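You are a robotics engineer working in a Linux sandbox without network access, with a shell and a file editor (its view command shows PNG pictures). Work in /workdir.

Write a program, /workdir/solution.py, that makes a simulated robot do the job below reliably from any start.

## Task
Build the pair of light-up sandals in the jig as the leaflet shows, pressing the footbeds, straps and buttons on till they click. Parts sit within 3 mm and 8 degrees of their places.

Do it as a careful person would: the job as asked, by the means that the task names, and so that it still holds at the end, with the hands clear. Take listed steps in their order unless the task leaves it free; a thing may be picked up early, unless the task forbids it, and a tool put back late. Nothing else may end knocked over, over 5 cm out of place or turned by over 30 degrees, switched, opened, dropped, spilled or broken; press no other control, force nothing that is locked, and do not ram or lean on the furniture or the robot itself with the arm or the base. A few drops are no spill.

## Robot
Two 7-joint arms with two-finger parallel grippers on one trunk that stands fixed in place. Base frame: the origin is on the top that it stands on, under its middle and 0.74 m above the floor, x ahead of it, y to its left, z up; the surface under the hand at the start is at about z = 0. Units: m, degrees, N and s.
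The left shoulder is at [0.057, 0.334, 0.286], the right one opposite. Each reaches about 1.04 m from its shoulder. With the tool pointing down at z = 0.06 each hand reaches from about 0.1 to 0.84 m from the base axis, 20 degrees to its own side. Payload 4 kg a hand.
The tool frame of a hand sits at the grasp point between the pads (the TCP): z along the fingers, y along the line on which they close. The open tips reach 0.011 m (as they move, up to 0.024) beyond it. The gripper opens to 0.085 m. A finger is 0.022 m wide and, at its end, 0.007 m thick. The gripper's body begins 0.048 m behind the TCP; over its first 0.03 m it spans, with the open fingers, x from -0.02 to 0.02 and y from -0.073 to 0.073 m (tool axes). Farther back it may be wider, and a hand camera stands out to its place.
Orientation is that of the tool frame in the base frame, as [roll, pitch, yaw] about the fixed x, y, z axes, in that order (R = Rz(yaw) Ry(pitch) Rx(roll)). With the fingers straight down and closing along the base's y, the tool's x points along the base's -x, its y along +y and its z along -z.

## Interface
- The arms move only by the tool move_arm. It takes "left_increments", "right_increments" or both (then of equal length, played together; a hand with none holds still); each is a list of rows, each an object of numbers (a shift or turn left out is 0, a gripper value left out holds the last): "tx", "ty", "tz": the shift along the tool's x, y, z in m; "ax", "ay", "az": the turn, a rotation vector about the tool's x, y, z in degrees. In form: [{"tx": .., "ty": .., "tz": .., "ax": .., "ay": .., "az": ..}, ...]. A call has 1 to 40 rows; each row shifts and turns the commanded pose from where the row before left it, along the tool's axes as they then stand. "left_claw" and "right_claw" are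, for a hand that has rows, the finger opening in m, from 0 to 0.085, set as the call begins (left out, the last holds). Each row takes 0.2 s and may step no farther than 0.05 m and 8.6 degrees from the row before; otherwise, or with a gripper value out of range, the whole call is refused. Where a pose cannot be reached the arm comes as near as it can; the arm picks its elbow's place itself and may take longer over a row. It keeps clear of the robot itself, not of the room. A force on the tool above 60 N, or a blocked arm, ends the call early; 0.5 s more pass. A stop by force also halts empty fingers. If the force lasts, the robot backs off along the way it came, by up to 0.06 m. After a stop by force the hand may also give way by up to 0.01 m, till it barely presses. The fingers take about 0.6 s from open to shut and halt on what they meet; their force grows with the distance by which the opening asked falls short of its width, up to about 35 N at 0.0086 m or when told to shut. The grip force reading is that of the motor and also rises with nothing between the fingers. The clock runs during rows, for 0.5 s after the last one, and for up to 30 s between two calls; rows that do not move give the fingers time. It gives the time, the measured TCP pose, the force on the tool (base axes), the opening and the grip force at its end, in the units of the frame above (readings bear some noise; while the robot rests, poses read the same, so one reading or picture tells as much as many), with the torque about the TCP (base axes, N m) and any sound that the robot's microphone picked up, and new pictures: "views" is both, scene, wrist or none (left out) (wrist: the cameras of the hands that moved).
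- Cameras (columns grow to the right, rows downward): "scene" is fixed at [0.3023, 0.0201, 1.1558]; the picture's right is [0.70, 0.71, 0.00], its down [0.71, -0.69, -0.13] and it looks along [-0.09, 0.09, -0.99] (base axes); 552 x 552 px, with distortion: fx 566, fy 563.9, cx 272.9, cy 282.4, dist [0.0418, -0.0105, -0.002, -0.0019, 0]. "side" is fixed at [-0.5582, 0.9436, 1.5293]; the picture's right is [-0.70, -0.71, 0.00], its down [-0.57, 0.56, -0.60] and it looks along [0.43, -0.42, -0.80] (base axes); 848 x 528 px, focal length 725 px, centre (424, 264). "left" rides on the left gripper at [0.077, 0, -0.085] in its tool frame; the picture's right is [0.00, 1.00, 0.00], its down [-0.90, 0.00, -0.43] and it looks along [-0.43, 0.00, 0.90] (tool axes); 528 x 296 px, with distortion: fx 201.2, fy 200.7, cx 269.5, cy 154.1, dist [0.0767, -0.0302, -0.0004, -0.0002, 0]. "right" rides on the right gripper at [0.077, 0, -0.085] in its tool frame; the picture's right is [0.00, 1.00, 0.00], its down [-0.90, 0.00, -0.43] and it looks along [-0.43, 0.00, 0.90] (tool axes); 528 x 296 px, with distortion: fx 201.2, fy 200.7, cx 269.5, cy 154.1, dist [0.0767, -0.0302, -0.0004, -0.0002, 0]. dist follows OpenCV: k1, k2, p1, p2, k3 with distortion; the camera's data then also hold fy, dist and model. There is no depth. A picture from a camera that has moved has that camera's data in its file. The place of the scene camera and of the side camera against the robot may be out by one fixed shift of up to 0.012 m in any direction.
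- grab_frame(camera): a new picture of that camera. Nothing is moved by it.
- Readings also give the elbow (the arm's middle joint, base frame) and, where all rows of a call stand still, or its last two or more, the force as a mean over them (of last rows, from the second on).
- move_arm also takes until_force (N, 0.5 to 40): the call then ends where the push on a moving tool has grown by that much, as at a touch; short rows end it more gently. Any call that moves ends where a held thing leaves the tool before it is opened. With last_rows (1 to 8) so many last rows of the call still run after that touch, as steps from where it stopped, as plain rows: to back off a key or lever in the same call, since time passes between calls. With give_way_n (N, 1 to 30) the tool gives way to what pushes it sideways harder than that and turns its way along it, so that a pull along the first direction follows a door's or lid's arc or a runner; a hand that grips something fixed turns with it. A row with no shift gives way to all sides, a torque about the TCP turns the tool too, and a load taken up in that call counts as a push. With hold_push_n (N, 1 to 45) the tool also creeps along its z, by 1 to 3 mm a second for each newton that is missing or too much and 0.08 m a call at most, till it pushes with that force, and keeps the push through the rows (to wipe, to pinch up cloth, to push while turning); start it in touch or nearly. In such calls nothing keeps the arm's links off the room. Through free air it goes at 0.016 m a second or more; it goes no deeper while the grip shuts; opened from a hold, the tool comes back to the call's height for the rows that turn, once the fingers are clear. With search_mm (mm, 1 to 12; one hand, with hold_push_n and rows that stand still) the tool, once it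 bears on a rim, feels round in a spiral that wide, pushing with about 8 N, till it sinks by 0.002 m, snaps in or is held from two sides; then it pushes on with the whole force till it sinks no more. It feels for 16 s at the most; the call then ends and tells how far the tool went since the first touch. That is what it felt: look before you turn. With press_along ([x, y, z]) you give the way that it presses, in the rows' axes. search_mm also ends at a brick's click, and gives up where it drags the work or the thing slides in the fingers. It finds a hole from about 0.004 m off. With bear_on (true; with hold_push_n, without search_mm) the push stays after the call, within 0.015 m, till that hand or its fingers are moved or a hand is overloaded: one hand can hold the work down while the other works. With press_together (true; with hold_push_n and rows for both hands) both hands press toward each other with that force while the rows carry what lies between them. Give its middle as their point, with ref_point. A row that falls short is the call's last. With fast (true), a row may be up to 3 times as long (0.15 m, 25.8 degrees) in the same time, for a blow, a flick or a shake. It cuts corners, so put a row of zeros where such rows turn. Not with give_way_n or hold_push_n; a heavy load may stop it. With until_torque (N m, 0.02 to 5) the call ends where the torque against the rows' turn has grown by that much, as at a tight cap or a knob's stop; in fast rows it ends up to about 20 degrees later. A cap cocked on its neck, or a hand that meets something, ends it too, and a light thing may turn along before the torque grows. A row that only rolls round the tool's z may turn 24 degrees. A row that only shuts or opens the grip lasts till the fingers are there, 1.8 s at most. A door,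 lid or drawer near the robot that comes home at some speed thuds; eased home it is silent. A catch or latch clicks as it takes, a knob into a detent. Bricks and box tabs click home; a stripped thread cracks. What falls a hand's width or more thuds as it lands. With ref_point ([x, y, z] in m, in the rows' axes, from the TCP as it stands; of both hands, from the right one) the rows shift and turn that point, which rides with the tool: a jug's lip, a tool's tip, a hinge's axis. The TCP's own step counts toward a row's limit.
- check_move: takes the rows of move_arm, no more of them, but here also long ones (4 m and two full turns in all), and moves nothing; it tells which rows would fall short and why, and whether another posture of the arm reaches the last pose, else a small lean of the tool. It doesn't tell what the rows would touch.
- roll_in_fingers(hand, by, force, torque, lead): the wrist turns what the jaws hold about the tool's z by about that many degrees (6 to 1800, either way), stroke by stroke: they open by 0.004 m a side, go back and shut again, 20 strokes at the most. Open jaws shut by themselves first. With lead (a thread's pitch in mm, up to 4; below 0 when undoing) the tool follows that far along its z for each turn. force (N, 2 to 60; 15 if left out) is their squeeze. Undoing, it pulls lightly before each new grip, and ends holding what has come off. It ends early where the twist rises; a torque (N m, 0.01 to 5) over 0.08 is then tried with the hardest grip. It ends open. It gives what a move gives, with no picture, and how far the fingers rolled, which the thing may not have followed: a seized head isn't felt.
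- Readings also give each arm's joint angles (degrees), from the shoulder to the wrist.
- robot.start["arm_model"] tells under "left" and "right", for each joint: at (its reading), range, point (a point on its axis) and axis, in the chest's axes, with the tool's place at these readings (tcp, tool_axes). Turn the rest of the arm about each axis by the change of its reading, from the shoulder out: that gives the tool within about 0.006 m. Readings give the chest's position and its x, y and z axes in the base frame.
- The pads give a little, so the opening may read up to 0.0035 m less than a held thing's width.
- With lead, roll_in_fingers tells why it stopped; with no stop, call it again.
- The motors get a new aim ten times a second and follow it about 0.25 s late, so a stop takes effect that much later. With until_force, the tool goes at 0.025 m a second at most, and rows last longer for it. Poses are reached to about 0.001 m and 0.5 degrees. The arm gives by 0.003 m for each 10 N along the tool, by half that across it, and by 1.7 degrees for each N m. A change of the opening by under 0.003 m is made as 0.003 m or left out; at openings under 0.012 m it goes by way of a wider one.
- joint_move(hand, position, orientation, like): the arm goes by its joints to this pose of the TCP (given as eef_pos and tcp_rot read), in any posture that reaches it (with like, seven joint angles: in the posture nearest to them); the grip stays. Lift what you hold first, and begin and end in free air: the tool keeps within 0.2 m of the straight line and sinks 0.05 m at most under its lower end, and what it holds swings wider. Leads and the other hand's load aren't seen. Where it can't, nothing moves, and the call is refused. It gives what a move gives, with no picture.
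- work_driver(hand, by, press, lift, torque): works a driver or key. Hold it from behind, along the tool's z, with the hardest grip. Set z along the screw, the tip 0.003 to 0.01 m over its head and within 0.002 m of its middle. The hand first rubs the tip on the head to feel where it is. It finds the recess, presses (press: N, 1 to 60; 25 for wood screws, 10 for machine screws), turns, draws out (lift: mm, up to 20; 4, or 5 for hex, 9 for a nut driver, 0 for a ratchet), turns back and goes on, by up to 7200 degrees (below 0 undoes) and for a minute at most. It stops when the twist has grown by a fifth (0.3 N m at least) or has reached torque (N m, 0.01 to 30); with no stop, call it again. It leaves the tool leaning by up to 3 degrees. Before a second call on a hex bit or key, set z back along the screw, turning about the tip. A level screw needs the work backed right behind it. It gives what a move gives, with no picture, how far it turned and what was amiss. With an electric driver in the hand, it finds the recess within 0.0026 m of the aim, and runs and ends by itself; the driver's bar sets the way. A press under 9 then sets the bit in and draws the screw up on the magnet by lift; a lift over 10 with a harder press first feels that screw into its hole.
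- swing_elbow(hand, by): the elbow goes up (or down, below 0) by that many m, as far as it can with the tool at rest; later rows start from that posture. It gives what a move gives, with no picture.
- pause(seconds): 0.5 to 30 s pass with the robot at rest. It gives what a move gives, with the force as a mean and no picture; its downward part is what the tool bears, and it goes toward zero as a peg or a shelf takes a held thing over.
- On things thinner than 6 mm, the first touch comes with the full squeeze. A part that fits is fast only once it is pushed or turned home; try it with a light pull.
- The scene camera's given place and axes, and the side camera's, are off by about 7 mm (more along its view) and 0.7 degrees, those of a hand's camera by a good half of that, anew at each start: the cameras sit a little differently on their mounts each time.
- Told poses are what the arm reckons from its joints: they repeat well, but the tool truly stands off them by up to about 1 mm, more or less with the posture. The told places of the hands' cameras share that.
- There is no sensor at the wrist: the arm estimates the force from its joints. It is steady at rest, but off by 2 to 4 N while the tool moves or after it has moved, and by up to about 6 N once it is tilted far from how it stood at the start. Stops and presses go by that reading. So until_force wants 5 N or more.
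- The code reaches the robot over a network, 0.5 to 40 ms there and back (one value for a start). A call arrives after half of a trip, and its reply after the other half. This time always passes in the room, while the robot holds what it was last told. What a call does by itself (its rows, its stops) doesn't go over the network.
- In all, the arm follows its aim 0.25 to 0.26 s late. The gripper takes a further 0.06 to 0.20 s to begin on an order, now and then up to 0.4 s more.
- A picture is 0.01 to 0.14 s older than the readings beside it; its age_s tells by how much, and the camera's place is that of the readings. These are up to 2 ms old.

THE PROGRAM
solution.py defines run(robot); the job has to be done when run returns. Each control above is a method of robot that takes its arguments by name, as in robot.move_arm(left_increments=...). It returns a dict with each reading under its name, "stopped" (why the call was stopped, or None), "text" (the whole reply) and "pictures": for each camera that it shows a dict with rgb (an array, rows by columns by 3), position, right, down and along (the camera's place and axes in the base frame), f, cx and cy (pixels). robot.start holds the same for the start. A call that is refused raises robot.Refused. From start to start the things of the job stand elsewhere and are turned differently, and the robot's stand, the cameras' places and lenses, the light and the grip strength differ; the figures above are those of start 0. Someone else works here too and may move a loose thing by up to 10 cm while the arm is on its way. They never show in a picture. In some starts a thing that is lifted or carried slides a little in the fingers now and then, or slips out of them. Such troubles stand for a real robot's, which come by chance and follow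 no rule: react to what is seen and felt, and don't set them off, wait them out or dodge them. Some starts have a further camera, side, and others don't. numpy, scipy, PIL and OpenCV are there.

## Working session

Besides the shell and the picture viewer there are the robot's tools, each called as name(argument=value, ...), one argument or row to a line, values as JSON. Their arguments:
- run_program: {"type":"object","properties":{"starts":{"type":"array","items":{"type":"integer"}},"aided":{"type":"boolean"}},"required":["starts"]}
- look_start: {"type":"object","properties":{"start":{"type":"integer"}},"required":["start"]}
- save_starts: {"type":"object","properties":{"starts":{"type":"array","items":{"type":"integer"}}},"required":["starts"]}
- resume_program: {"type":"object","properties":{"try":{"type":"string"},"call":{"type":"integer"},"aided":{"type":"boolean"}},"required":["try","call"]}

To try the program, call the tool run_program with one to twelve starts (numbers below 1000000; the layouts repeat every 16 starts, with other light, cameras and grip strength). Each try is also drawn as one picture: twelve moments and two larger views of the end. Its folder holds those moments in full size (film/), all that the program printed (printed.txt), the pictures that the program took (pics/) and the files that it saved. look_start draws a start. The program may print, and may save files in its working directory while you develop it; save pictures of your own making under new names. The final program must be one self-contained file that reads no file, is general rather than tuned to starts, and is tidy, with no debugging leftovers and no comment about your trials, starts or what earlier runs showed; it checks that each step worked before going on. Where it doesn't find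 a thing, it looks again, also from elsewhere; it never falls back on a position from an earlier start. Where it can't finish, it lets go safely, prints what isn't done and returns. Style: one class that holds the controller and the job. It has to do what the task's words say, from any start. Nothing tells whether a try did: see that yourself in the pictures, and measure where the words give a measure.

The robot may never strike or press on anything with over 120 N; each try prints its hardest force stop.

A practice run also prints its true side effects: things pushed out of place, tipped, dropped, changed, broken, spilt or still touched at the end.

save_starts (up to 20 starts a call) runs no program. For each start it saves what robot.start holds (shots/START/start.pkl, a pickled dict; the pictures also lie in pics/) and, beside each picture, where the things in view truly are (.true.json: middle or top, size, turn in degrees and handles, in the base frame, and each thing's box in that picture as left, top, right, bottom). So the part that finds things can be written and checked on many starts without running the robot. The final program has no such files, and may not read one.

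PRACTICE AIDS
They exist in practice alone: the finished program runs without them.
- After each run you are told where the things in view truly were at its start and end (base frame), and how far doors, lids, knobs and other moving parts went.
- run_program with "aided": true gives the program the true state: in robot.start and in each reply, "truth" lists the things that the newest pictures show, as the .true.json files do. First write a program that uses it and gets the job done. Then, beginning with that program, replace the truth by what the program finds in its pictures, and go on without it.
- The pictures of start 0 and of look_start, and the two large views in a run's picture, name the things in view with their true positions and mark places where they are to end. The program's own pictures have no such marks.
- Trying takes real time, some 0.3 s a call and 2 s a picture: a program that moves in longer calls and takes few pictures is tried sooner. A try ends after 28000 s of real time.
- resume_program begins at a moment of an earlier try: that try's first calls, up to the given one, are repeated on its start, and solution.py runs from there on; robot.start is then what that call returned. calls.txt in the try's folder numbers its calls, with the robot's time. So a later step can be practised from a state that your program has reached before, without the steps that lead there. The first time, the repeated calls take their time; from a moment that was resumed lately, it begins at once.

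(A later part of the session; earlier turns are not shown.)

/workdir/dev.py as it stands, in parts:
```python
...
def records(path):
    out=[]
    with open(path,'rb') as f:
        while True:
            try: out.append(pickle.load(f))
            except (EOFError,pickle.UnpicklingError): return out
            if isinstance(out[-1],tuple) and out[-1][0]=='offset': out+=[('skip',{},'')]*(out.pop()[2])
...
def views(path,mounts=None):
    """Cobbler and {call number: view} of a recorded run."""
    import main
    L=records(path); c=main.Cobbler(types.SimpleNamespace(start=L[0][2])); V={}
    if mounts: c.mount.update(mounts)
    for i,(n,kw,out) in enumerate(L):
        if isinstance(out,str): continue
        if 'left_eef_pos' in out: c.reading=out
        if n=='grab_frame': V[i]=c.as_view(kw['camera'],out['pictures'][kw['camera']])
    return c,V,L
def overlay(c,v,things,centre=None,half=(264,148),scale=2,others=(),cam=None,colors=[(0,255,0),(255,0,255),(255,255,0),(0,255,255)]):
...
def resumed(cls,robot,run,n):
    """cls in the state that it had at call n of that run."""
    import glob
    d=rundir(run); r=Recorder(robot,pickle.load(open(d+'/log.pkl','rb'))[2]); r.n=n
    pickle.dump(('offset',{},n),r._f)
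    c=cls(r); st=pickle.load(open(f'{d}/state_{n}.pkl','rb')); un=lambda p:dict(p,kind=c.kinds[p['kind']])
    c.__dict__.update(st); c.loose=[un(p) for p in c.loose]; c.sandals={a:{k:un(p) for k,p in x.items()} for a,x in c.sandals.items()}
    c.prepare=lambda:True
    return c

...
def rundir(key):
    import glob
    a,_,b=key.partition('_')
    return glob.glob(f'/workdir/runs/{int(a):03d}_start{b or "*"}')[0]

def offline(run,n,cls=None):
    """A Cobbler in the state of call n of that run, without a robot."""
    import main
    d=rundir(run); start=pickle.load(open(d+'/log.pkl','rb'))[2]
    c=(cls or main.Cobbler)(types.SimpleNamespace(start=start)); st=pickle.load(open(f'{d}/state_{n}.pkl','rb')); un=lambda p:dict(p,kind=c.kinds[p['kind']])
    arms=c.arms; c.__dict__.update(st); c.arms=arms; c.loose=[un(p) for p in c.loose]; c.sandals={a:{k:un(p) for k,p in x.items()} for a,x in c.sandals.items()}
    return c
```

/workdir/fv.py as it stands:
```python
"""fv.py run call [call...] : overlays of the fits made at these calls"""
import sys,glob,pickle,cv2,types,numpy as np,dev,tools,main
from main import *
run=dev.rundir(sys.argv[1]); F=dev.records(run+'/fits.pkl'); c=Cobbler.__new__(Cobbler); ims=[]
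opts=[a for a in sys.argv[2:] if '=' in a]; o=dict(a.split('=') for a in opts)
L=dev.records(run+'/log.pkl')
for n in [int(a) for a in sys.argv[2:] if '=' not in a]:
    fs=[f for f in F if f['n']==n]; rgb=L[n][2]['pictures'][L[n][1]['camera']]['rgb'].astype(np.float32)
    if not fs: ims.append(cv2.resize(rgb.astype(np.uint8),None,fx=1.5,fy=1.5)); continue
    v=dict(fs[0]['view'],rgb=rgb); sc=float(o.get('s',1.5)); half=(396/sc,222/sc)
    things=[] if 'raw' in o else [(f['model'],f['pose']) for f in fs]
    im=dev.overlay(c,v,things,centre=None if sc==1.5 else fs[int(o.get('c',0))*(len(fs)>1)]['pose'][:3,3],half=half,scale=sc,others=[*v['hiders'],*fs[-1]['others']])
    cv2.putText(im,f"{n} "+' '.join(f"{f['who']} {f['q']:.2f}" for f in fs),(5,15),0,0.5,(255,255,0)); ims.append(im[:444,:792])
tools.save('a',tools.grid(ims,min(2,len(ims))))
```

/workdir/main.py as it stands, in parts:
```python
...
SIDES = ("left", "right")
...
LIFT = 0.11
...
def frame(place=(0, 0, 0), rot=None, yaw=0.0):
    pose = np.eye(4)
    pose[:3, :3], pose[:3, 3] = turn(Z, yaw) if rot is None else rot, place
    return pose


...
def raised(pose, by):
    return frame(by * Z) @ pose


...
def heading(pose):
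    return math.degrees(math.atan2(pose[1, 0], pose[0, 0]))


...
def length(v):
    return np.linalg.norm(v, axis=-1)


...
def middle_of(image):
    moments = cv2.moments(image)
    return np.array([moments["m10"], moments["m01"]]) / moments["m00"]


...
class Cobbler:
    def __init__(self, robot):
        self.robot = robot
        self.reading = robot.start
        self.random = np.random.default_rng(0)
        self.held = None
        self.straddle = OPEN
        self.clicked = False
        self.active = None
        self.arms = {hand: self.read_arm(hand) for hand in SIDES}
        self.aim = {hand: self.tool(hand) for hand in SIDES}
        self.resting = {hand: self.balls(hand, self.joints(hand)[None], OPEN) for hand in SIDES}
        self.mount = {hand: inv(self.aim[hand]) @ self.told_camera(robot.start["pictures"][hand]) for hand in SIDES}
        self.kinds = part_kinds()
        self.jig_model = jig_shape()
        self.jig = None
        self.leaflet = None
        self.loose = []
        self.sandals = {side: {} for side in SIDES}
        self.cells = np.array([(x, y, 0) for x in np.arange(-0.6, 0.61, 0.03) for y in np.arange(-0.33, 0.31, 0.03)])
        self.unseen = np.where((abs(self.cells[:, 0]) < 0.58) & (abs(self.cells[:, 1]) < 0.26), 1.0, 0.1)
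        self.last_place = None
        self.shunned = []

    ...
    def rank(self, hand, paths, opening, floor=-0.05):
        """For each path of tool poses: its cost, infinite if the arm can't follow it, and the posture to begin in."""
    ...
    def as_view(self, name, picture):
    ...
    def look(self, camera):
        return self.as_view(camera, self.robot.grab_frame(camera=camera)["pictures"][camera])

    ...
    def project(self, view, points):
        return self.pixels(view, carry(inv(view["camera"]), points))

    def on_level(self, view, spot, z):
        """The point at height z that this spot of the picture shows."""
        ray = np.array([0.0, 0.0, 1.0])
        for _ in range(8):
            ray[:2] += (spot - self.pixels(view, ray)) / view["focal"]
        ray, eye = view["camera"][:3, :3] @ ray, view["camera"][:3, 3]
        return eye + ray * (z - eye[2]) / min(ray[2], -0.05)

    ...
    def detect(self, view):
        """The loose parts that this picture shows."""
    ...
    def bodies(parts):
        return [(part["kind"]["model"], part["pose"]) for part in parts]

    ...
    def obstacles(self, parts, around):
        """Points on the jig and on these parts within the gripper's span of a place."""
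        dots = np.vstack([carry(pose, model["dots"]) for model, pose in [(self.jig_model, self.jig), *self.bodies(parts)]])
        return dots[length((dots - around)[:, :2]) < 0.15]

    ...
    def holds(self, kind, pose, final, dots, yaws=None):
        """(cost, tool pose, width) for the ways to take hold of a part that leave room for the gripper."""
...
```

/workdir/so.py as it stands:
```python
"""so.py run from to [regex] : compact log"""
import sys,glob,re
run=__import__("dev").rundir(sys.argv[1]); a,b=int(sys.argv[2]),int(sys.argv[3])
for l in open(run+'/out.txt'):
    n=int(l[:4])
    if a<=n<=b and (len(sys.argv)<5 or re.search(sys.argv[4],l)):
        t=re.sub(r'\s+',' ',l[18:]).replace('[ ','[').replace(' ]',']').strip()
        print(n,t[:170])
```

```bash
cd /workdir && cat > tmp/det.py <<'E'
"""det.py run state_n from to x y [family]: what detect makes of the place x,y in each grabbed picture"""
import sys,dev,main,numpy as np,cv2
from main import *
run,n,a,b=sys.argv[1],*map(int,sys.argv[2:5]); P=np.array([float(sys.argv[5]),float(sys.argv[6]),5])/1000
c=dev.offline(run,n); L=dev.records(dev.rundir(run)+'/log.pkl'); ims=[]
for i,(nm,kw,out) in enumerate(L):
    if isinstance(out,str): continue
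    if 'left_eef_pos' in out: c.reading=out
    if nm=='grab_frame' and a<=i<=b and kw['camera'] in SIDES:
        v=c.as_view(kw['camera'],out['pictures'][kw['camera']]); at=c.project(v,P)
        if not (10<at[0]<518 and 10<at[1]<286): continue
        log=[]; rec=c.recognise
        def spy(view,kinds,tint,patch):
            r=list(rec(view,kinds,tint,patch)); m=c.on_level(view,middle_of(np.float32(patch)),0.005)
            if length((m-P)[:2])<0.04: log.append((int(patch.sum()),[(k['name'],round(s,2),round(heading(p))) for s,k,p in sorted(r,key=lambda t:-t[0])[:3]]))
            return r
        c.recognise=spy; parts=c.detect(v); del c.recognise
        print(i,'at',at.round(),'dist %.2f'%length(v['camera'][:3,3]-P),log)
        ims.append(dev.overlay(c,v,c.bodies(parts),centre=P,half=(80,80),scale=2)); cv2.putText(ims[-1],str(i),(4,16),0,0.6,(255,255,0),1)
ims=ims[:12]
while len(ims)%4: ims.append(ims[0]*0)
cv2.imwrite('tmp/a.png',np.vstack([np.hstack(ims[i:i+4]) for i in range(0,len(ims),4)])[...,::-1])
E
./py tmp/det.py 17_7 293 0 422 256 -382
```

```text
7 at [277. 285.] dist 0.45 []
10 at [ 22. 140.] dist 0.41 [(12, [])]
14 at [283. 282.] dist 0.44 [(9, [])]
63 at [369.  94.] dist 0.24 [(31, []), (5, [])]
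65 at [431. 114.] dist 0.17 []
71 at [372.  94.] dist 0.24 []
73 at [509. 100.] dist 0.33 [(73, []), (6, [])]
89 at [402. 269.] dist 0.98 []
99 at [339. 189.] dist 0.36 [(243, [])]
126 at [389. 204.] dist 0.32 [(476, [])]
128 at [446. 264.] dist 0.27 []
134 at [392. 201.] dist 0.32 [(542, [])]
176 at [414. 282.] dist 0.86 []
209 at [325.  17.] dist 0.27 [(678, [])]
217 at [320.  18.] dist 0.27 [(684, [])]
237 at [501.  99.] dist 0.33 [(70, []), (8, []), (7, [])]
247 at [506. 102.] dist 0.33 [(47, []), (17, [])]
260 at [465. 252.] dist 0.46 [(12, [])]
270 at [466. 254.] dist 0.45 []
273 at [248. 223.] dist 0.31 [(276, [])]
281 at [246. 222.] dist 0.30 []
283 at [412. 225.] dist 0.37 []
285 at [460. 280.] dist 0.33 [(12, [])]
293 at [416. 227.] dist 0.37 []
300 at [215. 265.] dist 0.48 []
303 at [292. 212.] dist 0.37 []
327 at [440. 223.] dist 0.42 [(350, [])]
343 at [322. 200.] dist 0.46 []
347 at [368. 246.] dist 0.73 []
408 at [183. 252.] dist 0.77 []
419 at [207. 276.] dist 0.51 []
422 at [256. 139.] dist 0.30 [(3323, [('left footbed', np.float64(0.9), -89), ('left footbed', np.float64(0.89), -89), ('right footbed', np.float64(0.82), -89)])]
```

View /workdir/tmp/a.png

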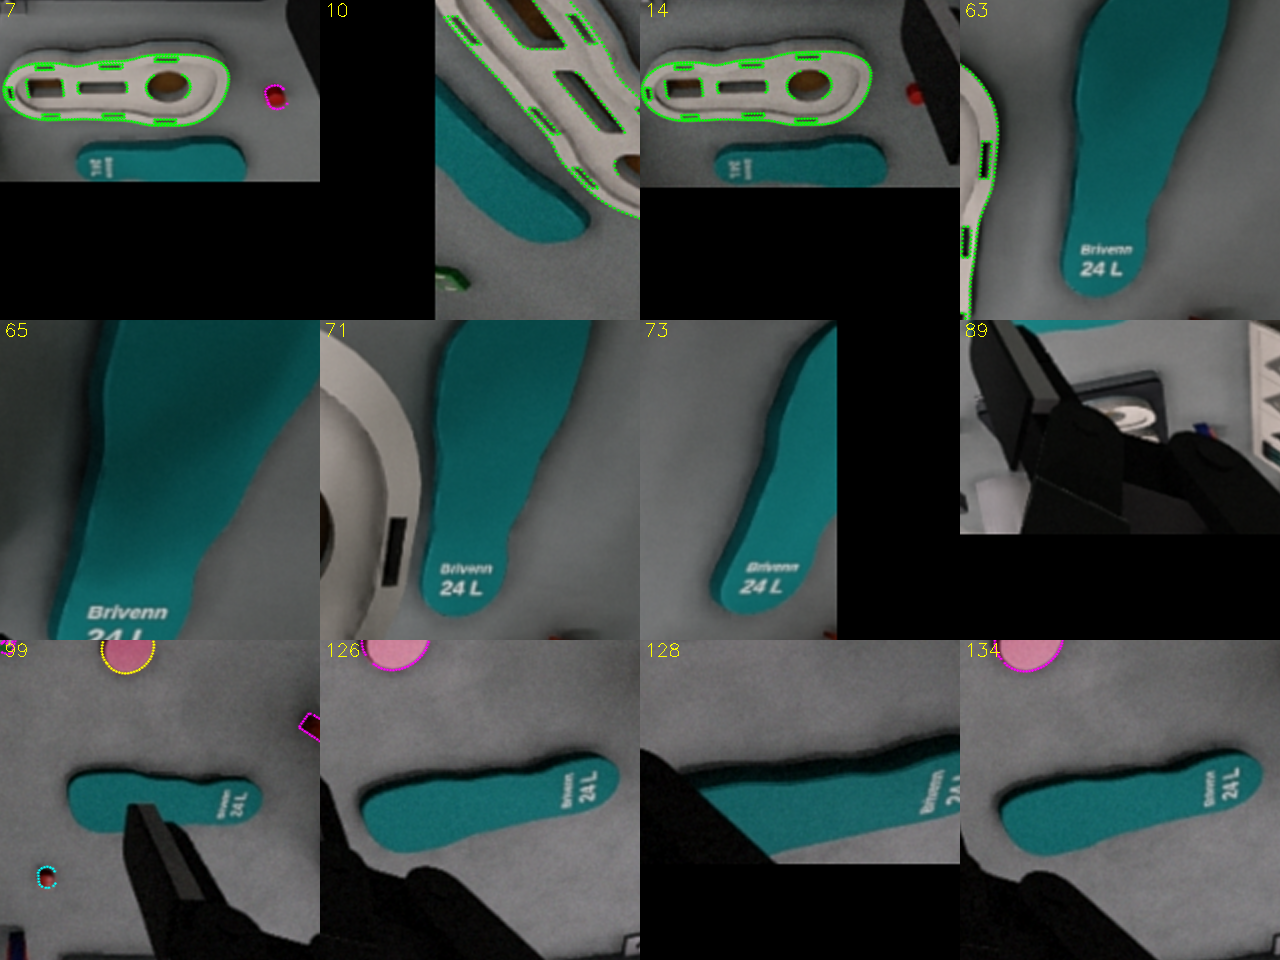

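```bash
cd /workdir && cat > tmp/tr.py <<'E'
"""tr.py run name from to: truth of things with that name near the active tool"""
import sys,dev,main,numpy as np
run,name,a,b=sys.argv[1],sys.argv[2],int(sys.argv[3]),int(sys.argv[4])
L=dev.records(dev.rundir(run)+'/log.pkl'); shown=False
for i,(nm,kw,out) in enumerate(L):
    if isinstance(out,str) or not a<=i<=b: continue
    for t in out.get('truth') or []:
        if name in str(t.get('name')):
            if not shown: print(t); shown=True
            print(i,nm,{k:v for k,v in t.items() if k not in('box','size','name','boxes')})
E
./py tmp/tr.py 17_7 shank 186 205 | cut -c1-260; python3 fv.py 17_7 193 195 197 205 s=3
```

```text
{'name': 'arch shank', 'centre': [0.314, 0.1, 0.004], 'size': [0.012, 0.038, 0.009], 'yaw': 91.0, 'tilt': 0, 'foot_top_z': [0.0, 0.009]}
186 move_arm {'centre': [0.314, 0.1, 0.004], 'yaw': 91.0, 'tilt': 0, 'foot_top_z': [0.0, 0.009]}
186 move_arm {'centre': [0.14, -0.515, 0.004], 'yaw': -111.0, 'tilt': 0, 'foot_top_z': [0.0, 0.009]}
187 grab_frame {'centre': [0.314, 0.1, 0.004], 'yaw': 91.0, 'tilt': 0, 'foot_top_z': [0.0, 0.009]}
187 grab_frame {'centre': [0.14, -0.515, 0.004], 'yaw': -111.0, 'tilt': 0, 'foot_top_z': [0.0, 0.009]}
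188 move_arm {'centre': [0.314, 0.1, 0.004], 'yaw': 91.0, 'tilt': 0, 'foot_top_z': [0.0, 0.009]}
188 move_arm {'centre': [0.14, -0.515, 0.004], 'yaw': -111.0, 'tilt': 0, 'foot_top_z': [0.0, 0.009]}
189 move_arm {'centre': [0.314, 0.1, 0.004], 'yaw': 91.0, 'tilt': 0, 'foot_top_z': [0.0, 0.009]}
189 move_arm {'centre': [0.14, -0.515, 0.004], 'yaw': -111.0, 'tilt': 0, 'foot_top_z': [0.0, 0.009]}
190 move_arm {'centre': [0.314, 0.099, 0.004], 'yaw': 91.0, 'tilt': 0, 'foot_top_z': [0.0, 0.009]}
190 move_arm {'centre': [0.14, -0.515, 0.004], 'yaw': -111.0, 'tilt': 0, 'foot_top_z': [0.0, 0.009]}
191 move_arm {'centre': [0.314, 0.1, 0.015], 'yaw': 91.0, 'tilt': 0, 'foot_top_z': [0.01, 0.019]}
191 move_arm {'centre': [0.14, -0.515, 0.004], 'yaw': -111.0, 'tilt': 0, 'foot_top_z': [0.0, 0.009]}
192 move_arm {'centre': [0.314, 0.099, 0.115], 'yaw': 91.0, 'tilt': 0, 'foot_top_z': [0.11, 0.119]}
192 move_arm {'centre': [0.14, -0.515, 0.004], 'yaw': -111.0, 'tilt': 0, 'foot_top_z': [0.0, 0.009]}
193 grab_frame {'centre': [0.314, 0.099, 0.115], 'yaw': 91.0, 'tilt': 0, 'foot_top_z': [0.11, 0.119]}
193 grab_frame {'centre': [0.14, -0.515, 0.004], 'yaw': -111.0, 'tilt': 0, 'foot_top_z': [0.0, 0.009]}
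194 joint_move {'centre': [0.216, -0.027, 0.114], 'yaw': 90.0, 'tilt': 0, 'foot_top_z': [0.11, 0.118]}
194 joint_move {'centre': [0.14, -0.515, 0.004], 'yaw': -111.0, 'tilt': 0, 'foot_top_z': [0.0, 0.009]}
195 grab_frame {'centre': [0.216, -0.027, 0.114], 'yaw': 90.0, 'tilt': 0, 'foot_top_z': [0.11, 0.118]}
195 grab_frame {'centre': [0.14, -0.515, 0.004], 'yaw': -111.0, 'tilt': 0, 'foot_top_z': [0.0, 0.009]}
196 move_arm {'centre': [0.217, -0.027, 0.036], 'yaw': 90.0, 'tilt': 0, 'foot_top_z': [0.032, 0.041]}
196 move_arm {'centre': [0.14, -0.515, 0.004], 'yaw': -111.0, 'tilt': 0, 'foot_top_z': [0.0, 0.009]}
197 grab_frame {'centre': [0.217, -0.027, 0.036], 'yaw': 90.0, 'tilt': 0, 'foot_top_z': [0.032, 0.041]}
197 grab_frame {'centre': [0.14, -0.515, 0.004], 'yaw': -111.0, 'tilt': 0, 'foot_top_z': [0.0, 0.009]}
198 move_arm {'centre': [0.219, -0.027, 0.032], 'yaw': 91.0, 'tilt': 1, 'foot_top_z': [0.027, 0.036]}
198 move_arm {'centre': [0.14, -0.515, 0.004], 'yaw': -111.0, 'tilt': 0, 'foot_top_z': [0.0, 0.009]}
199 move_arm {'centre': [0.219, -0.027, 0.031], 'yaw': 90.0, 'tilt': 1, 'foot_top_z': [0.026, 0.035]}
199 move_arm {'centre': [0.14, -0.515, 0.004], 'yaw': -111.0, 'tilt': 0, 'foot_top_z': [0.0, 0.009]}
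200 move_arm {'centre': [0.218, -0.027, 0.029], 'yaw': 90.0, 'tilt': 1, 'foot_top_z': [0.024, 0.033]}
200 move_arm {'centre': [0.14, -0.515, 0.004], 'yaw': -111.0, 'tilt': 0, 'foot_top_z': [0.0, 0.009]}
201 move_arm {'centre': [0.219, -0.027, 0.028], 'yaw': 91.0, 'tilt': 1, 'foot_top_z': [0.023, 0.032]}
201 move_arm {'centre': [0.14, -0.515, 0.004], 'yaw': -111.0, 'tilt': 0, 'foot_top_z': [0.0, 0.009]}
202 move_arm {'centre': [0.219, -0.027, 0.027], 'yaw': 91.0, 'tilt': 1, 'foot_top_z': [0.022, 0.031]}
202 move_arm {'centre': [0.14, -0.515, 0.004], 'yaw': -111.0, 'tilt': 0, 'foot_top_z': [0.0, 0.009]}
203 move_arm {'centre': [0.218, -0.027, 0.024], 'yaw': 90.0, 'tilt': 15, 'foot_top_z': [0.015, 0.033]}
203 move_arm {'centre': [0.14, -0.515, 0.004], 'yaw': -111.0, 'tilt': 0, 'foot_top_z': [0.0, 0.009]}
204 move_arm {'centre': [0.218, -0.027, 0.024], 'yaw': 90.0, 'tilt': 15, 'foot_top_z': [0.015, 0.033]}
204 move_arm {'centre': [0.14, -0.515, 0.004], 'yaw': -111.0, 'tilt': 0, 'foot_top_z': [0.0, 0.009]}
205 grab_frame {'centre': [0.218, -0.027, 0.024], 'yaw': 90.0, 'tilt': 15, 'foot_top_z': [0.015, 0.033]}
205 grab_frame {'centre': [0.14, -0.515, 0.004], 'yaw': -111.0, 'tilt': 0, 'foot_top_z': [0.0, 0.009]}
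```

View /workdir/tmp/a.png

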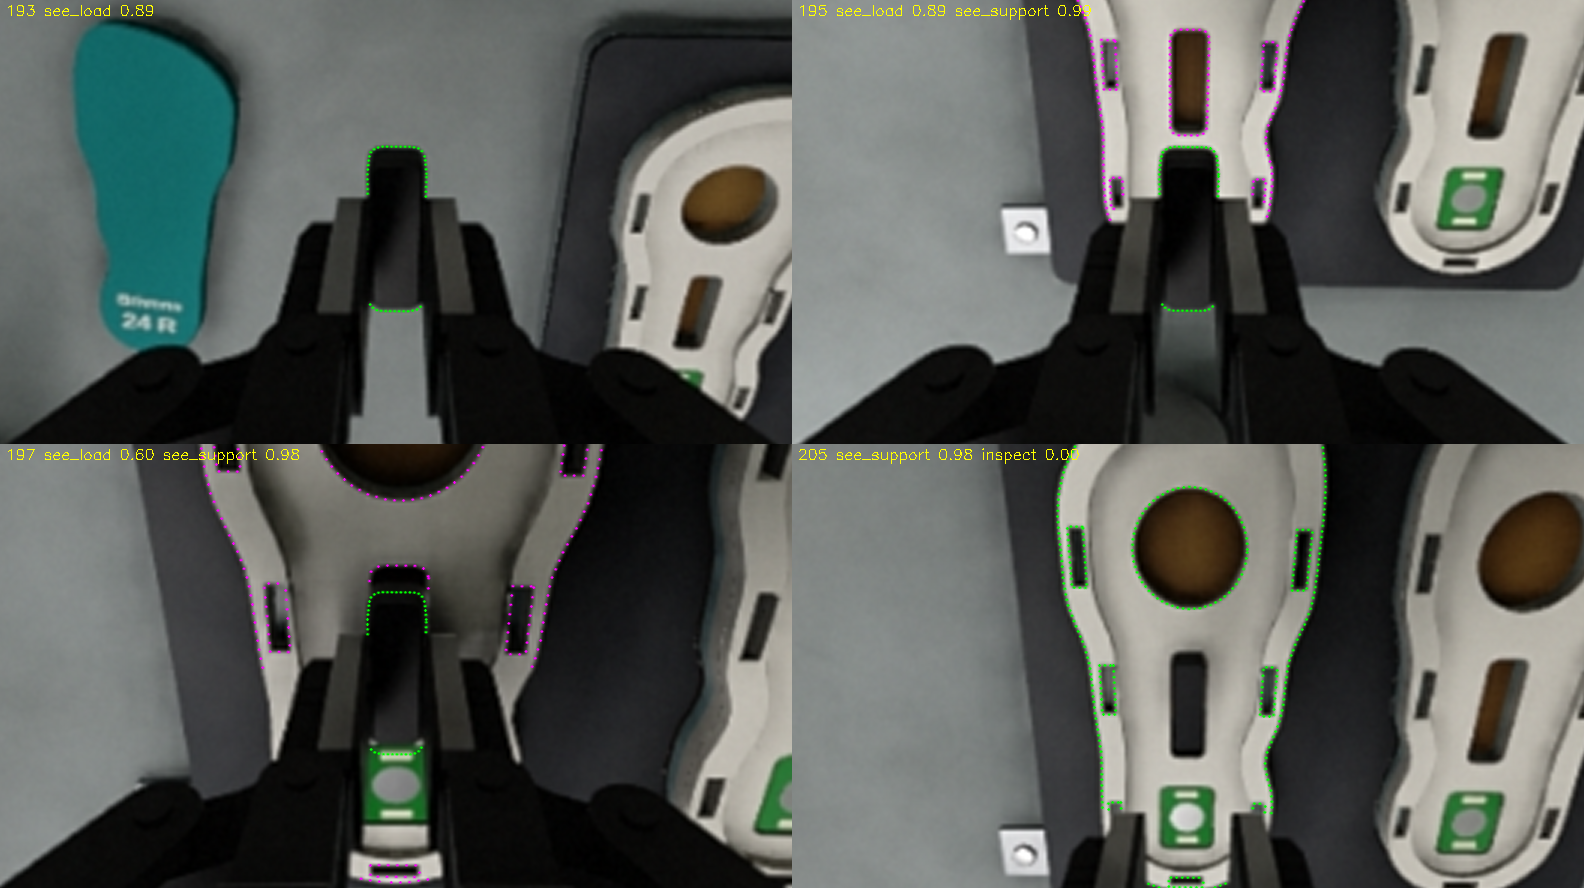

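```bash
cd /workdir && cat > tmp/tr.py <<'E'
"""tr.py run name from to: truth of things with that name, when they change; with the tool"""
import sys,dev,main,numpy as np
run,name,a,b=sys.argv[1],sys.argv[2],int(sys.argv[3]),int(sys.argv[4])
L=dev.records(dev.rundir(run)+'/log.pkl'); seen=set(); last=None
for i,(nm,kw,out) in enumerate(L):
    if isinstance(out,str) or not a<=i<=b: continue
    if 'left_eef_pos' in out: last=out
    for t in out.get('truth') or []:
        if name in str(t.get('name')):
            key=(t['name'],tuple(t['centre']),t['yaw'],t['tilt'])
            if key in seen: continue
            seen.add(key); h=min(('left','right'),key=lambda h:np.linalg.norm(np.array(last[h+'_eef_pos'])-t['centre'])) if last else 'left'
            rel=main.Rotation.from_euler('xyz',last[h+'_tcp_rot'],degrees=True).inv().apply(np.array(t['centre'])-last[h+'_eef_pos'])*1e3 if last else 0
            print(i,nm[:5],'t%.0f'%last['time'] if last else '',t['name'],(np.array(t['centre'])*1e3).round().astype(int),'yaw',t['yaw'],'tilt',t['tilt'],t['foot_top_z'],'in tool',np.round(rel).astype(int) if np.linalg.norm(rel)<90 else '-',str(out.get('stopped') or '')[:50],out.get('heard') or '')
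E
echo 8; ./py tmp/tr.py 17_8 shank 125 330 | head -50; echo 10;  ./py tmp/tr.py 17_10 'left outsole' 14 60
```

```text
8
125 move_ t227 arch shank [319 493   4] yaw -131.0 tilt 0 [0.0, 0.009] in tool -  
125 move_ t227 arch shank [ 274 -350    4] yaw -102.0 tilt 0 [0.0, 0.009] in tool -  
131 move_ t233 arch shank [319 492   4] yaw -130.0 tilt 0 [0.0, 0.009] in tool [ 0 -1 24]  
132 move_ t234 arch shank [319 492  15] yaw -130.0 tilt 0 [0.01, 0.019] in tool [ 0 -1 23]  
133 move_ t236 arch shank [319 493 115] yaw -130.0 tilt 0 [0.111, 0.119] in tool [ 1 -1 24]  
135 joint t240 arch shank [277 135  28] yaw 96.0 tilt 0 [0.024, 0.033] in tool - stopped (left hand): the held thing left the tool; 
262 move_ t681 arch shank [ 274 -350    4] yaw -102.0 tilt 1 [0.0, 0.009] in tool [-7  0 22]  
263 move_ t682 arch shank [ 274 -350   15] yaw -102.0 tilt 1 [0.01, 0.019] in tool [-7  0 21]  
264 move_ t684 arch shank [ 274 -350  114] yaw -102.0 tilt 1 [0.11, 0.119] in tool [-7  1 22]  
266 joint t689 arch shank [ 278 -110  115] yaw -90.0 tilt 1 [0.11, 0.119] in tool [-7  0 22]  
268 move_ t691 arch shank [ 280 -111    5] yaw -98.0 tilt 7 [0.0, 0.01] in tool [-8  1 33] stopped in row 5 (left hand): the held thing left  
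269 move_ t692 arch shank [ 280 -111    4] yaw -98.0 tilt 0 [0.0, 0.009] in tool [-7  1 30] stopped in row 5 (left hand): the force on the too 
270 move_ t694 arch shank [ 280 -113    4] yaw -98.0 tilt 0 [0.0, 0.009] in tool [-7  3 30]  
279 move_ t714 arch shank [ 280 -113    4] yaw -97.0 tilt 0 [0.0, 0.009] in tool [ 2  0 24]  
280 move_ t716 arch shank [ 279 -113   15] yaw -97.0 tilt 0 [0.01, 0.019] in tool [ 3  0 23]  
281 move_ t718 arch shank [ 280 -113  114] yaw -97.0 tilt 0 [0.11, 0.119] in tool [ 3  0 24]  
283 joint t720 arch shank [263 123 114] yaw -90.0 tilt 0 [0.11, 0.118] in tool [ 2  0 24]  
285 move_ t722 arch shank [263 123  37] yaw -90.0 tilt 0 [0.033, 0.042] in tool [ 3  0 24]  
287 move_ t723 arch shank [278 136  28] yaw 94.0 tilt 0 [0.024, 0.032] in tool [-11  13  29]  
287 move_ t723 arch shank [265 123  33] yaw -90.0 tilt 0 [0.029, 0.038] in tool [ 2  0 24]  
288 move_ t724 arch shank [278 136  27] yaw 94.0 tilt 0 [0.023, 0.031] in tool [-11  13  29]  
288 move_ t724 arch shank [265 123  32] yaw -90.0 tilt 0 [0.028, 0.037] in tool [ 2  0 24]  
289 move_ t724 arch shank [278 136  26] yaw 94.0 tilt 1 [0.022, 0.031] in tool [-11  13  29]  
289 move_ t724 arch shank [265 123  31] yaw -89.0 tilt 0 [0.027, 0.035] in tool [ 2  0 24]  
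290 move_ t725 arch shank [278 136  25] yaw 94.0 tilt 0 [0.021, 0.03] in tool [-10  13  29]  
290 move_ t725 arch shank [265 123  30] yaw -89.0 tilt 0 [0.026, 0.035] in tool [ 3  0 24]  
291 move_ t726 arch shank [265 123  32] yaw -89.0 tilt 0 [0.028, 0.036] in tool [ 2  0 23]  
292 move_ t727 arch shank [264 123  33] yaw -90.0 tilt 0 [0.028, 0.037] in tool [ 2  0 23]  
294 move_ t728 arch shank [278 136  26] yaw 93.0 tilt 0 [0.022, 0.031] in tool [-11  13  29]  
294 move_ t728 arch shank [264 123  31] yaw -90.0 tilt 0 [0.027, 0.036] in tool [ 3  0 24]  
295 move_ t729 arch shank [278 136  28] yaw 93.0 tilt 0 [0.023, 0.032] in tool [-12  13  29]  
295 move_ t729 arch shank [263 124  33] yaw -90.0 tilt 0 [0.029, 0.038] in tool [ 3  1 24]  
296 move_ t730 arch shank [266 123  33] yaw -90.0 tilt 0 [0.028, 0.037] in tool [ 2  1 23]  
297 move_ t730 arch shank [278 136  27] yaw 93.0 tilt 0 [0.023, 0.032] in tool [-10  14  29]  
297 move_ t730 arch shank [266 123  32] yaw -90.0 tilt 0 [0.028, 0.037] in tool [ 2  1 24]  
298 move_ t731 arch shank [266 124  31] yaw -89.0 tilt 0 [0.027, 0.036] in tool [ 2  0 24]  
299 move_ t732 arch shank [277 136  28] yaw 93.0 tilt 0 [0.023, 0.032] in tool [-9 12 29]  
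299 move_ t732 arch shank [266 124  33] yaw -89.0 tilt 0 [0.029, 0.038] in tool [ 2  0 24]  
300 move_ t733 arch shank [264 124  33] yaw -90.0 tilt 0 [0.029, 0.037] in tool [ 3  1 23]  
301 move_ t734 arch shank [277 136  27] yaw 93.0 tilt 0 [0.023, 0.031] in tool [-10  12  29]  
301 move_ t734 arch shank [264 124  32] yaw -90.0 tilt 0 [0.028, 0.036] in tool [ 3  0 23]  
302 move_ t734 arch shank [277 136  26] yaw 93.0 tilt 0 [0.022, 0.03] in tool [-10  12  29]  
302 move_ t734 arch shank [264 124  31] yaw -89.0 tilt 0 [0.027, 0.036] in tool [ 3  0 24]  
303 move_ t735 arch shank [265 124  30] yaw -89.0 tilt 0 [0.026, 0.035] in tool [ 2  0 24]  
304 move_ t736 arch shank [265 124  32] yaw -89.0 tilt 0 [0.028, 0.036] in tool [ 2  0 23]  
305 move_ t736 arch shank [277 136  28] yaw 93.0 tilt 2 [0.023, 0.032] in tool [-9 14 28]  
305 move_ t736 arch shank [266 122  33] yaw -90.0 tilt 0 [0.028, 0.037] in tool [ 2  0 23]  
307 move_ t738 arch shank [265 122  31] yaw -89.0 tilt 0 [0.027, 0.035] in tool [ 3  0 24]  
308 move_ t739 arch shank [265 122  30] yaw -89.0 tilt 0 [0.026, 0.035] in tool [ 3  0 24]  
309 move_ t739 arch shank [265 122  32] yaw -90.0 tilt 0 [0.028, 0.036] in tool [ 2 -1 24]  
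10
14 joint t75 left outsole [191  47   9] yaw -83.0 tilt 0 [0.0, 0.018] in tool -  
26 move_ t98 left outsole [191  47   9] yaw -84.0 tilt 0 [0.0, 0.018] in tool [12 20 24]  
27 move_ t100 left outsole [191  48  19] yaw -84.0 tilt 0 [0.01, 0.028] in tool [12 19 24]  
28 move_ t101 left outsole [191  47 119] yaw -84.0 tilt 0 [0.11, 0.128] in tool [12 20 24]  
30 joint t105 left outsole [367  80 119] yaw -91.0 tilt 1 [0.108, 0.13] in tool [12 20 24]  
32 move_ t107 left outsole [368  80  41] yaw -90.0 tilt 24 [-0.005, 0.086] in tool [12 20 22]  
33 move_ t108 left outsole [367  81  41] yaw -89.0 tilt 24 [-0.005, 0.087] in tool [12 19 23] stopped in row 3 (right hand): the force on the to 
34 move_ t110 left outsole [367  79  41] yaw -85.0 tilt 27 [-0.009, 0.091] in tool [12 21 23]  
35 move_ t112 left outsole [367  79  41] yaw -84.0 tilt 29 [-0.01, 0.093] in tool -  
```

```bash
cd /workdir && echo 12; ./py tmp/tr.py 17_12 'left outsole' 14 45; ./py tmp/tr.py 17_12 'heel' 535 720;  echo 16;  ./py tmp/tr.py 17_16 'right outsole' 40 200 | head -60
```

```text
12
14 grab_  left outsole [302 261   9] yaw -93.0 tilt 0 [0.0, 0.018] in tool 0  
23 move_ t82 left outsole [302 261  18] yaw -93.0 tilt 0 [0.008, 0.027] in tool [-2  0 18]  
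24 move_ t84 left outsole [302 260 118] yaw -93.0 tilt 0 [0.108, 0.127] in tool [-2 -1 18]  
26 joint t86 left outsole [303 274   9] yaw -102.0 tilt 0 [0.0, 0.018] in tool - stopped (right hand): the held thing left the tool thud
36 move_ t100 left outsole [304 274   9] yaw -102.0 tilt 0 [0.0, 0.018] in tool [-3  0 18]  
37 move_ t101 left outsole [303 274  17] yaw -102.0 tilt 0 [0.008, 0.026] in tool [-2  0 18]  
38 move_ t103 left outsole [304 274 118] yaw -102.0 tilt 0 [0.109, 0.127] in tool [-3  0 18]  
40 joint t106 left outsole [276 123 120] yaw -90.0 tilt 1 [0.11, 0.13] in tool [-2  0 17]  
42 move_ t108 left outsole [276 122  32] yaw -90.0 tilt 1 [0.022, 0.042] in tool [-2  0 17]  
44 move_ t109 left outsole [276 123  27] yaw -90.0 tilt 1 [0.017, 0.037] in tool [-2  0 18]  
45 move_ t110 left outsole [276 123  26] yaw -90.0 tilt 1 [0.016, 0.036] in tool [-2  0 17]  
535 move_ t821 heel strap [232 585  23] yaw -148.0 tilt 0 [0.0, 0.046] in tool -  
549 move_ t854 heel strap [232 585  23] yaw -147.0 tilt 0 [0.0, 0.046] in tool [11  0 25]  
550 move_ t855 heel strap [232 585  33] yaw -147.0 tilt 0 [0.009, 0.056] in tool [11  0 24]  
551 move_ t857 heel strap [232 585 134] yaw -147.0 tilt 0 [0.11, 0.157] in tool [11  0 24]  
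553 joint t863 heel strap [216 279  26] yaw -127.0 tilt 90 [-0.005, 0.057] in tool - stopped (left hand): the held thing left the tool; thud
554 joint t868 heel strap [235 301  19] yaw -127.0 tilt 90 [0.0, 0.037] in tool -  
16
40 move_ t121 right outsole [334  18   9] yaw -98.0 tilt 0 [0.0, 0.018] in tool -  
50 move_ t133 right outsole [335  18  19] yaw -98.0 tilt 0 [0.01, 0.028] in tool [ 12 -19  24]  
51 move_ t135 right outsole [334  19 119] yaw -98.0 tilt 0 [0.11, 0.128] in tool [ 12 -20  24]  
53 joint t139 right outsole [396 -72 120] yaw -135.0 tilt 0 [0.11, 0.129] in tool [ 12 -19  23]  
55 move_ t141 right outsole [396 -71  22] yaw -134.0 tilt 0 [0.012, 0.031] in tool [ 12 -19  23]  
56 move_ t143 right outsole [396 -71   9] yaw -134.0 tilt 0 [0.0, 0.018] in tool [ 11 -20  24] stopped in row 9 (right hand): the force on the to 
57 move_ t145 right outsole [396 -71   9] yaw -135.0 tilt 0 [0.0, 0.018] in tool [ 12 -20  24]  
67 move_ t158 right outsole [397 -71  10] yaw -134.0 tilt 0 [0.0, 0.019] in tool [ 5  0 26] stopped in row 3 (right hand): the held thing left 
68 move_ t160 right outsole [397 -71 109] yaw -134.0 tilt 0 [0.1, 0.119] in tool [ 5  0 26]  
70 joint t162 right outsole [277 117 110] yaw -90.0 tilt 0 [0.101, 0.12] in tool [ 5  0 26]  
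72 move_ t164 right outsole [277 117  24] yaw -90.0 tilt 0 [0.015, 0.033] in tool [ 4  0 26]  
74 move_ t165 right outsole [277 117  20] yaw -90.0 tilt 1 [0.01, 0.031] in tool [ 5  0 26]  
75 move_ t166 right outsole [277 117  19] yaw -90.0 tilt 0 [0.01, 0.028] in tool [ 5  0 26]  
76 move_ t167 right outsole [277 117  19] yaw -89.0 tilt 0 [0.01, 0.028] in tool [ 5  0 26]  
77 move_ t167 right outsole [277 117  21] yaw -89.0 tilt 0 [0.011, 0.03] in tool [ 4  0 25]  
78 move_ t168 right outsole [277 117  20] yaw -90.0 tilt 0 [0.01, 0.029] in tool [ 5  0 25]  
81 move_ t170 right outsole [277 117  21] yaw -89.0 tilt 1 [0.01, 0.032] in tool [ 4  0 25]  
82 move_ t171 right outsole [276 117  21] yaw -89.0 tilt 1 [0.01, 0.031] in tool [ 4  0 25]  
83 move_ t172 right outsole [276 117  19] yaw -89.0 tilt 0 [0.01, 0.028] in tool [ 4  1 25]  
85 move_ t173 right outsole [275 117  20] yaw -90.0 tilt 1 [0.01, 0.031] in tool [ 4  0 25]  
86 move_ t174 right outsole [277 116  20] yaw -90.0 tilt 1 [0.01, 0.031] in tool [ 4  0 26]  
88 move_ t175 right outsole [277 116  20] yaw -89.0 tilt 1 [0.01, 0.03] in tool [ 4  0 25]  
89 move_ t176 right outsole [277 116  21] yaw -89.0 tilt 1 [0.01, 0.031] in tool [ 4  0 24]  
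91 move_ t177 right outsole [276 118  19] yaw -89.0 tilt 0 [0.01, 0.028] in tool [ 4  0 25]  
94 move_ t180 right outsole [275 117  19] yaw -89.0 tilt 0 [0.01, 0.028] in tool [ 4  0 24]  
95 move_ t180 right outsole [277 116  21] yaw -89.0 tilt 0 [0.012, 0.03] in tool [ 5  1 24]  
96 move_ t181 right outsole [276 116  20] yaw -89.0 tilt 0 [0.011, 0.029] in tool [ 4  0 24]  
97 move_ t182 right outsole [276 116  19] yaw -89.0 tilt 0 [0.01, 0.028] in tool [ 4  0 24]  
100 move_ t184 right outsole [277 118  21] yaw -89.0 tilt 0 [0.012, 0.03] in tool [ 4  0 24]  
101 move_ t185 right outsole [277 118  20] yaw -89.0 tilt 0 [0.011, 0.029] in tool [ 5  0 23]  
102 move_ t185 right outsole [277 118  19] yaw -89.0 tilt 0 [0.01, 0.028] in tool [ 4  0 24]  
106 move_ t188 right outsole [277 117  20] yaw -89.0 tilt 0 [0.011, 0.029] in tool [ 4  0 24]  
110 move_ t191 right outsole [277 117  22] yaw -89.0 tilt 1 [0.011, 0.033] in tool [ 3  0 23]  
111 move_ t192 right outsole [277 115  21] yaw -89.0 tilt 1 [0.01, 0.031] in tool [ 3  1 23]  
112 move_ t192 right outsole [277 116  19] yaw -89.0 tilt 0 [0.01, 0.028] in tool [ 3  0 24]  
115 move_ t194 right outsole [277 116  22] yaw -89.0 tilt 0 [0.012, 0.031] in tool [ 3  0 23]  
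116 move_ t195 right outsole [276 115  21] yaw -89.0 tilt 0 [0.011, 0.03] in tool [ 3  1 23]  
117 move_ t196 right outsole [277 115  19] yaw -89.0 tilt 0 [0.01, 0.028] in tool [ 3  0 24]  
120 move_ t198 right outsole [276 116  22] yaw -89.0 tilt 0 [0.013, 0.031] in tool [ 3  0 23]  
121 move_ t199 right outsole [275 115  21] yaw -89.0 tilt 1 [0.011, 0.031] in tool [ 3  0 23]  
122 move_ t199 right outsole [276 115  20] yaw -89.0 tilt 1 [0.01, 0.03] in tool [ 4  0 24]  
123 move_ t200 right outsole [276 115  19] yaw -89.0 tilt 0 [0.01, 0.028] in tool [ 4  0 23]  
125 move_ t202 right outsole [275 116  22] yaw -89.0 tilt 1 [0.012, 0.032] in tool [ 3  0 23]  
126 move_ t202 right outsole [275 115  21] yaw -90.0 tilt 0 [0.012, 0.03] in tool [ 3  1 23]  
127 move_ t203 right outsole [275 115  20] yaw -90.0 tilt 1 [0.01, 0.03] in tool [ 3  0 23]  
128 move_ t204 right outsole [275 115  19] yaw -90.0 tilt 0 [0.01, 0.028] in tool [ 3  1 23]  
129 move_ t204 right outsole [275 115  21] yaw -90.0 tilt 1 [0.01, 0.031] in tool [ 4  0 23]  
130 move_ t205 right outsole [275 116  21] yaw -90.0 tilt 1 [0.01, 0.032] in tool [ 4  0 24]  
131 move_ t206 right outsole [275 116  20] yaw -89.0 tilt 1 [0.01, 0.031] in tool [ 4  0 24]  
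132 move_ t206 right outsole [275 116  19] yaw -89.0 tilt 0 [0.01, 0.029] in tool [ 4  1 24]  
135 move_ t209 right outsole [275 117  22] yaw -89.0 tilt 2 [0.01, 0.033] in tool [ 5  0 23]  
136 move_ t209 right outsole [275 117  20] yaw -89.0 tilt 1 [0.01, 0.03] in tool [ 4  0 24]  
137 move_ t210 right outsole [275 118  19] yaw -89.0 tilt 0 [0.01, 0.028] in tool [ 4  0 23]  
140 move_ t212 right outsole [275 118  22] yaw -89.0 tilt 1 [0.011, 0.032] in tool [ 5  0 23]  
141 move_ t213 right outsole [276 118  20] yaw -89.0 tilt 1 [0.01, 0.03] in tool [ 5  0 24]  
144 move_ t215 right outsole [276 117  21] yaw -89.0 tilt 0 [0.012, 0.03] in tool [ 5  0 23]  
145 move_ t216 right outsole [276 118  22] yaw -89.0 tilt 0 [0.013, 0.031] in tool [ 5  1 23]  
147 move_ t217 right outsole [276 119  19] yaw -89.0 tilt 0 [0.01, 0.028] in tool [ 5  0 23]  
149 move_ t219 right outsole [276 118  21] yaw -89.0 tilt 0 [0.012, 0.03] in tool [ 5  1 23]  
150 move_ t219 right outsole [277 119  22] yaw -89.0 tilt 0 [0.012, 0.031] in tool [ 5  0 23]  
```

```bash
cd /workdir && ls runs/017_start14/state* runs/017_start17/state* | xargs -n1 basename | tr '\n' ' '; cat > tmp/why.py <<'E'
import sys,dev,main,numpy as np,pickle
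from main import *
run,n=sys.argv[1],int(sys.argv[2]); name=sys.argv[3]; P=np.array([float(sys.argv[4]),float(sys.argv[5]),0])/1000; yaw=float(sys.argv[6])
c=dev.offline(run,n); kind=c.kinds[name]; pose=frame(P,yaw=yaw)
print('jig',c.jig[:3,3])
for p in c.loose:
    if length(p['pose'][:3,3]-P)<0.2: print(p['kind']['name'],p['pose'][:2,3]*1e3,heading(p['pose']))
dots=c.obstacles([p for p in c.loose if length(p['pose'][:3,3]-P)>0.01],P)
for dd,lab in ((dots,'with neighbours'),(dots[:0],'alone')):
  H=list(c.holds(kind,pose,False,dd)); print(lab,len(H))
  for hand in SIDES:
    costs,_=c.rank(hand,[[raised(t,LIFT),t] for _,t,_ in H],np.array([w for *_,w in H])+0.006)
    c2,_=c.rank(hand,[[t] for _,t,_ in H],np.array([w for *_,w in H])+0.006)
    for (k,t,w),a,b in zip(H,costs,c2):
        if np.isfinite(b): print(hand,'w',w,'z',t[:3,2].round(2),'x',t[:3,0].round(2),'%.1f %.1f'%(a,b))
E
./py tmp/why.py 17_14 108 'light module' 130 -441 -34;  ./py tmp/why.py 17_17 211 'arch shank' 168 -404 -49
```

```text
state_14.pkl state_40.pkl state_66.pkl state_99.pkl state_14.pkl state_152.pkl state_194.pkl state_217.pkl state_40.pkl state_83.pkl Traceback (most recent call last):
  File "/workdir/tmp/why.py", line 4, in <module>
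    c=dev.offline(run,n); kind=c.kinds[name]; pose=frame(P,yaw=yaw)
  File "/workdir/dev.py", line 133, in offline
    c=(cls or main.Cobbler)(types.SimpleNamespace(start=start)); st=pickle.load(open(f'{d}/state_{n}.pkl','rb')); un=lambda p:dict(p,kind=c.kinds[p['kind']])
                                                                                ~~~~^^^^^^^^^^^^^^^^^^^^^^^^^^^
FileNotFoundError: [Errno 2] No such file or directory: '/workdir/runs/017_start14/state_108.pkl'
Traceback (most recent call last):
  File "/workdir/tmp/why.py", line 4, in <module>
    c=dev.offline(run,n); kind=c.kinds[name]; pose=frame(P,yaw=yaw)
  File "/workdir/dev.py", line 133, in offline
    c=(cls or main.Cobbler)(types.SimpleNamespace(start=start)); st=pickle.load(open(f'{d}/state_{n}.pkl','rb')); un=lambda p:dict(p,kind=c.kinds[p['kind']])
                                                                                ~~~~^^^^^^^^^^^^^^^^^^^^^^^^^^^
FileNotFoundError: [Errno 2] No such file or directory: '/workdir/runs/017_start17/state_211.pkl'
```

```bash
cd /workdir && ./py tmp/why.py 17_14 99 'light module' 130 -441 -34;  ./py tmp/why.py 17_17 217 'arch shank' 168 -404 -49; python3 so.py 17_14 99 118 | cut -c1-130; python3 so.py 17_17 217 224 | cut -c1-130
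```

```text
jig [ 0.28  0.02 -0.  ]
left footbed [ 231.48 -309.72] -67.69111357652224
light module [ 130.03 -442.66] 147.0079260349658
with neighbours 20
alone 20
jig [ 0.28  0.07 -0.  ]
heel strap [ 178.77 -349.7 ] 178.85780112765949
toe strap [ 186.74 -495.24] 16.283578845296976
arch shank [ 167.02 -403.83] 131.85251458305302
flower button [ 319.24 -363.85] -7.713258555642071
left footbed [ 215.07 -211.33] -122.76006527928728
with neighbours 4
alone 20
left w 0.012 z [-0.23 -0.2  -0.95] x [-0.72 -0.62  0.31] 0.5 0.4
left w 0.012 z [-0.44 -0.39 -0.81] x [-0.61 -0.53  0.59] inf 0.3
left w 0.012 z [-0.23 -0.2  -0.95] x [ 0.72  0.62 -0.31] 0.7 0.5
left w 0.012 z [-0.44 -0.39 -0.81] x [ 0.61  0.53 -0.59] inf 0.4
right w 0.012 z [-0.44 -0.39 -0.81] x [-0.61 -0.53  0.59] 1.3 1.0
right w 0.012 z [-0.44 -0.39 -0.81] x [ 0.61  0.53 -0.59] 1.0 0.9
99 fit see_support q0.70 d [-0.18 0.19 0.02] [0. -0. 0.25] at [276.37 72.66 10.48] -90.3
99 fit inspect q0.82 d [0.41 0.57 -0.] [0. 0. 0.03] at [220.35 72.56 15.48] -90.3
99 > install ==== right light module
99 > pick [130.03 -442.66] 147 worth 0.08
100 reach l z132.5 err [0.34 -0.06 0.07] F [2.0, -0.6, 0.7] w25.9 g 0.0
100 > travel left [130.01 -442.67 137.02] yaw 57 lean 18
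105 reach l z202.6 err [-0.03 -0.07 -0.05] F [0.4, -1.0, 1.4] w25.9 g 0.2
105 > travel left [130.01 -442.67 137.02] yaw -123 lean 18
110 NOTE light module for the right sandal: no hand can get at it
110 > search
110 > travel right [126.93 -462.48 195.44] yaw 60 lean 0
110 > travel left [304.7 444.11 450.] yaw -155 lean 0
113 > pick [129.82 -440.62] 146 worth 0.45
113 NOTE light module for the right sandal: no hand can get at it
113 > search
113 > travel right [127.72 -429.23 195.45] yaw -90 lean 0
116 > pick [130.07 -440.7] 146 worth 0.45
116 NOTE light module for the right sandal: no hand can get at it
116 > search
116 > travel right [128.67 -459.46 195.44] yaw -120 lean 0
118 > pick [130.34 -439.91] 145 worth 0.39
118 NOTE light module for the right sandal: no hand can get at it
118 > search
118 > travel right [71.19 -463.6 184.25] yaw -150 lean 20
217 fit see_support q0.95 d [-0.07 -0.4 -0.06] [-0.01 0. 0.09] at [275.99 122.87 10.37] -90.1
217 fit inspect q0.00 d [0. 0. 0.] [-0. 0. -0.] at [264.9 122.9 15.39] -90.1
217 > install ==== right arch shank
217 > pick [167.02 -403.83] 132 worth 0.15
217 NOTE arch shank for the right sandal: no hand can get at it
217 > search
217 > travel right [183.97 -411.81 196.24] yaw 90 lean 0
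217 > travel left [304.6 444.21 450.] yaw -155 lean 0
220 > pick [166.09 -404.03] 131 worth 0.07
220 NOTE arch shank for the right sandal: no hand can get at it
220 > search
220 > travel right [206.28 -409.96 189.18] yaw 180 lean 15
222 > pick [166.82 -404.35] 131 worth 0.12
222 NOTE arch shank for the right sandal: no hand can get at it
222 > search
222 > travel right [183.97 -408.32 196.24] yaw -90 lean 0
224 > pick [167.07 -403.56] 132 worth 0.13
224 NOTE arch shank for the right sandal: no hand can get at it
224 > search
224 > travel right [183.97 -411.81 196.24] yaw 90 lean 0
```

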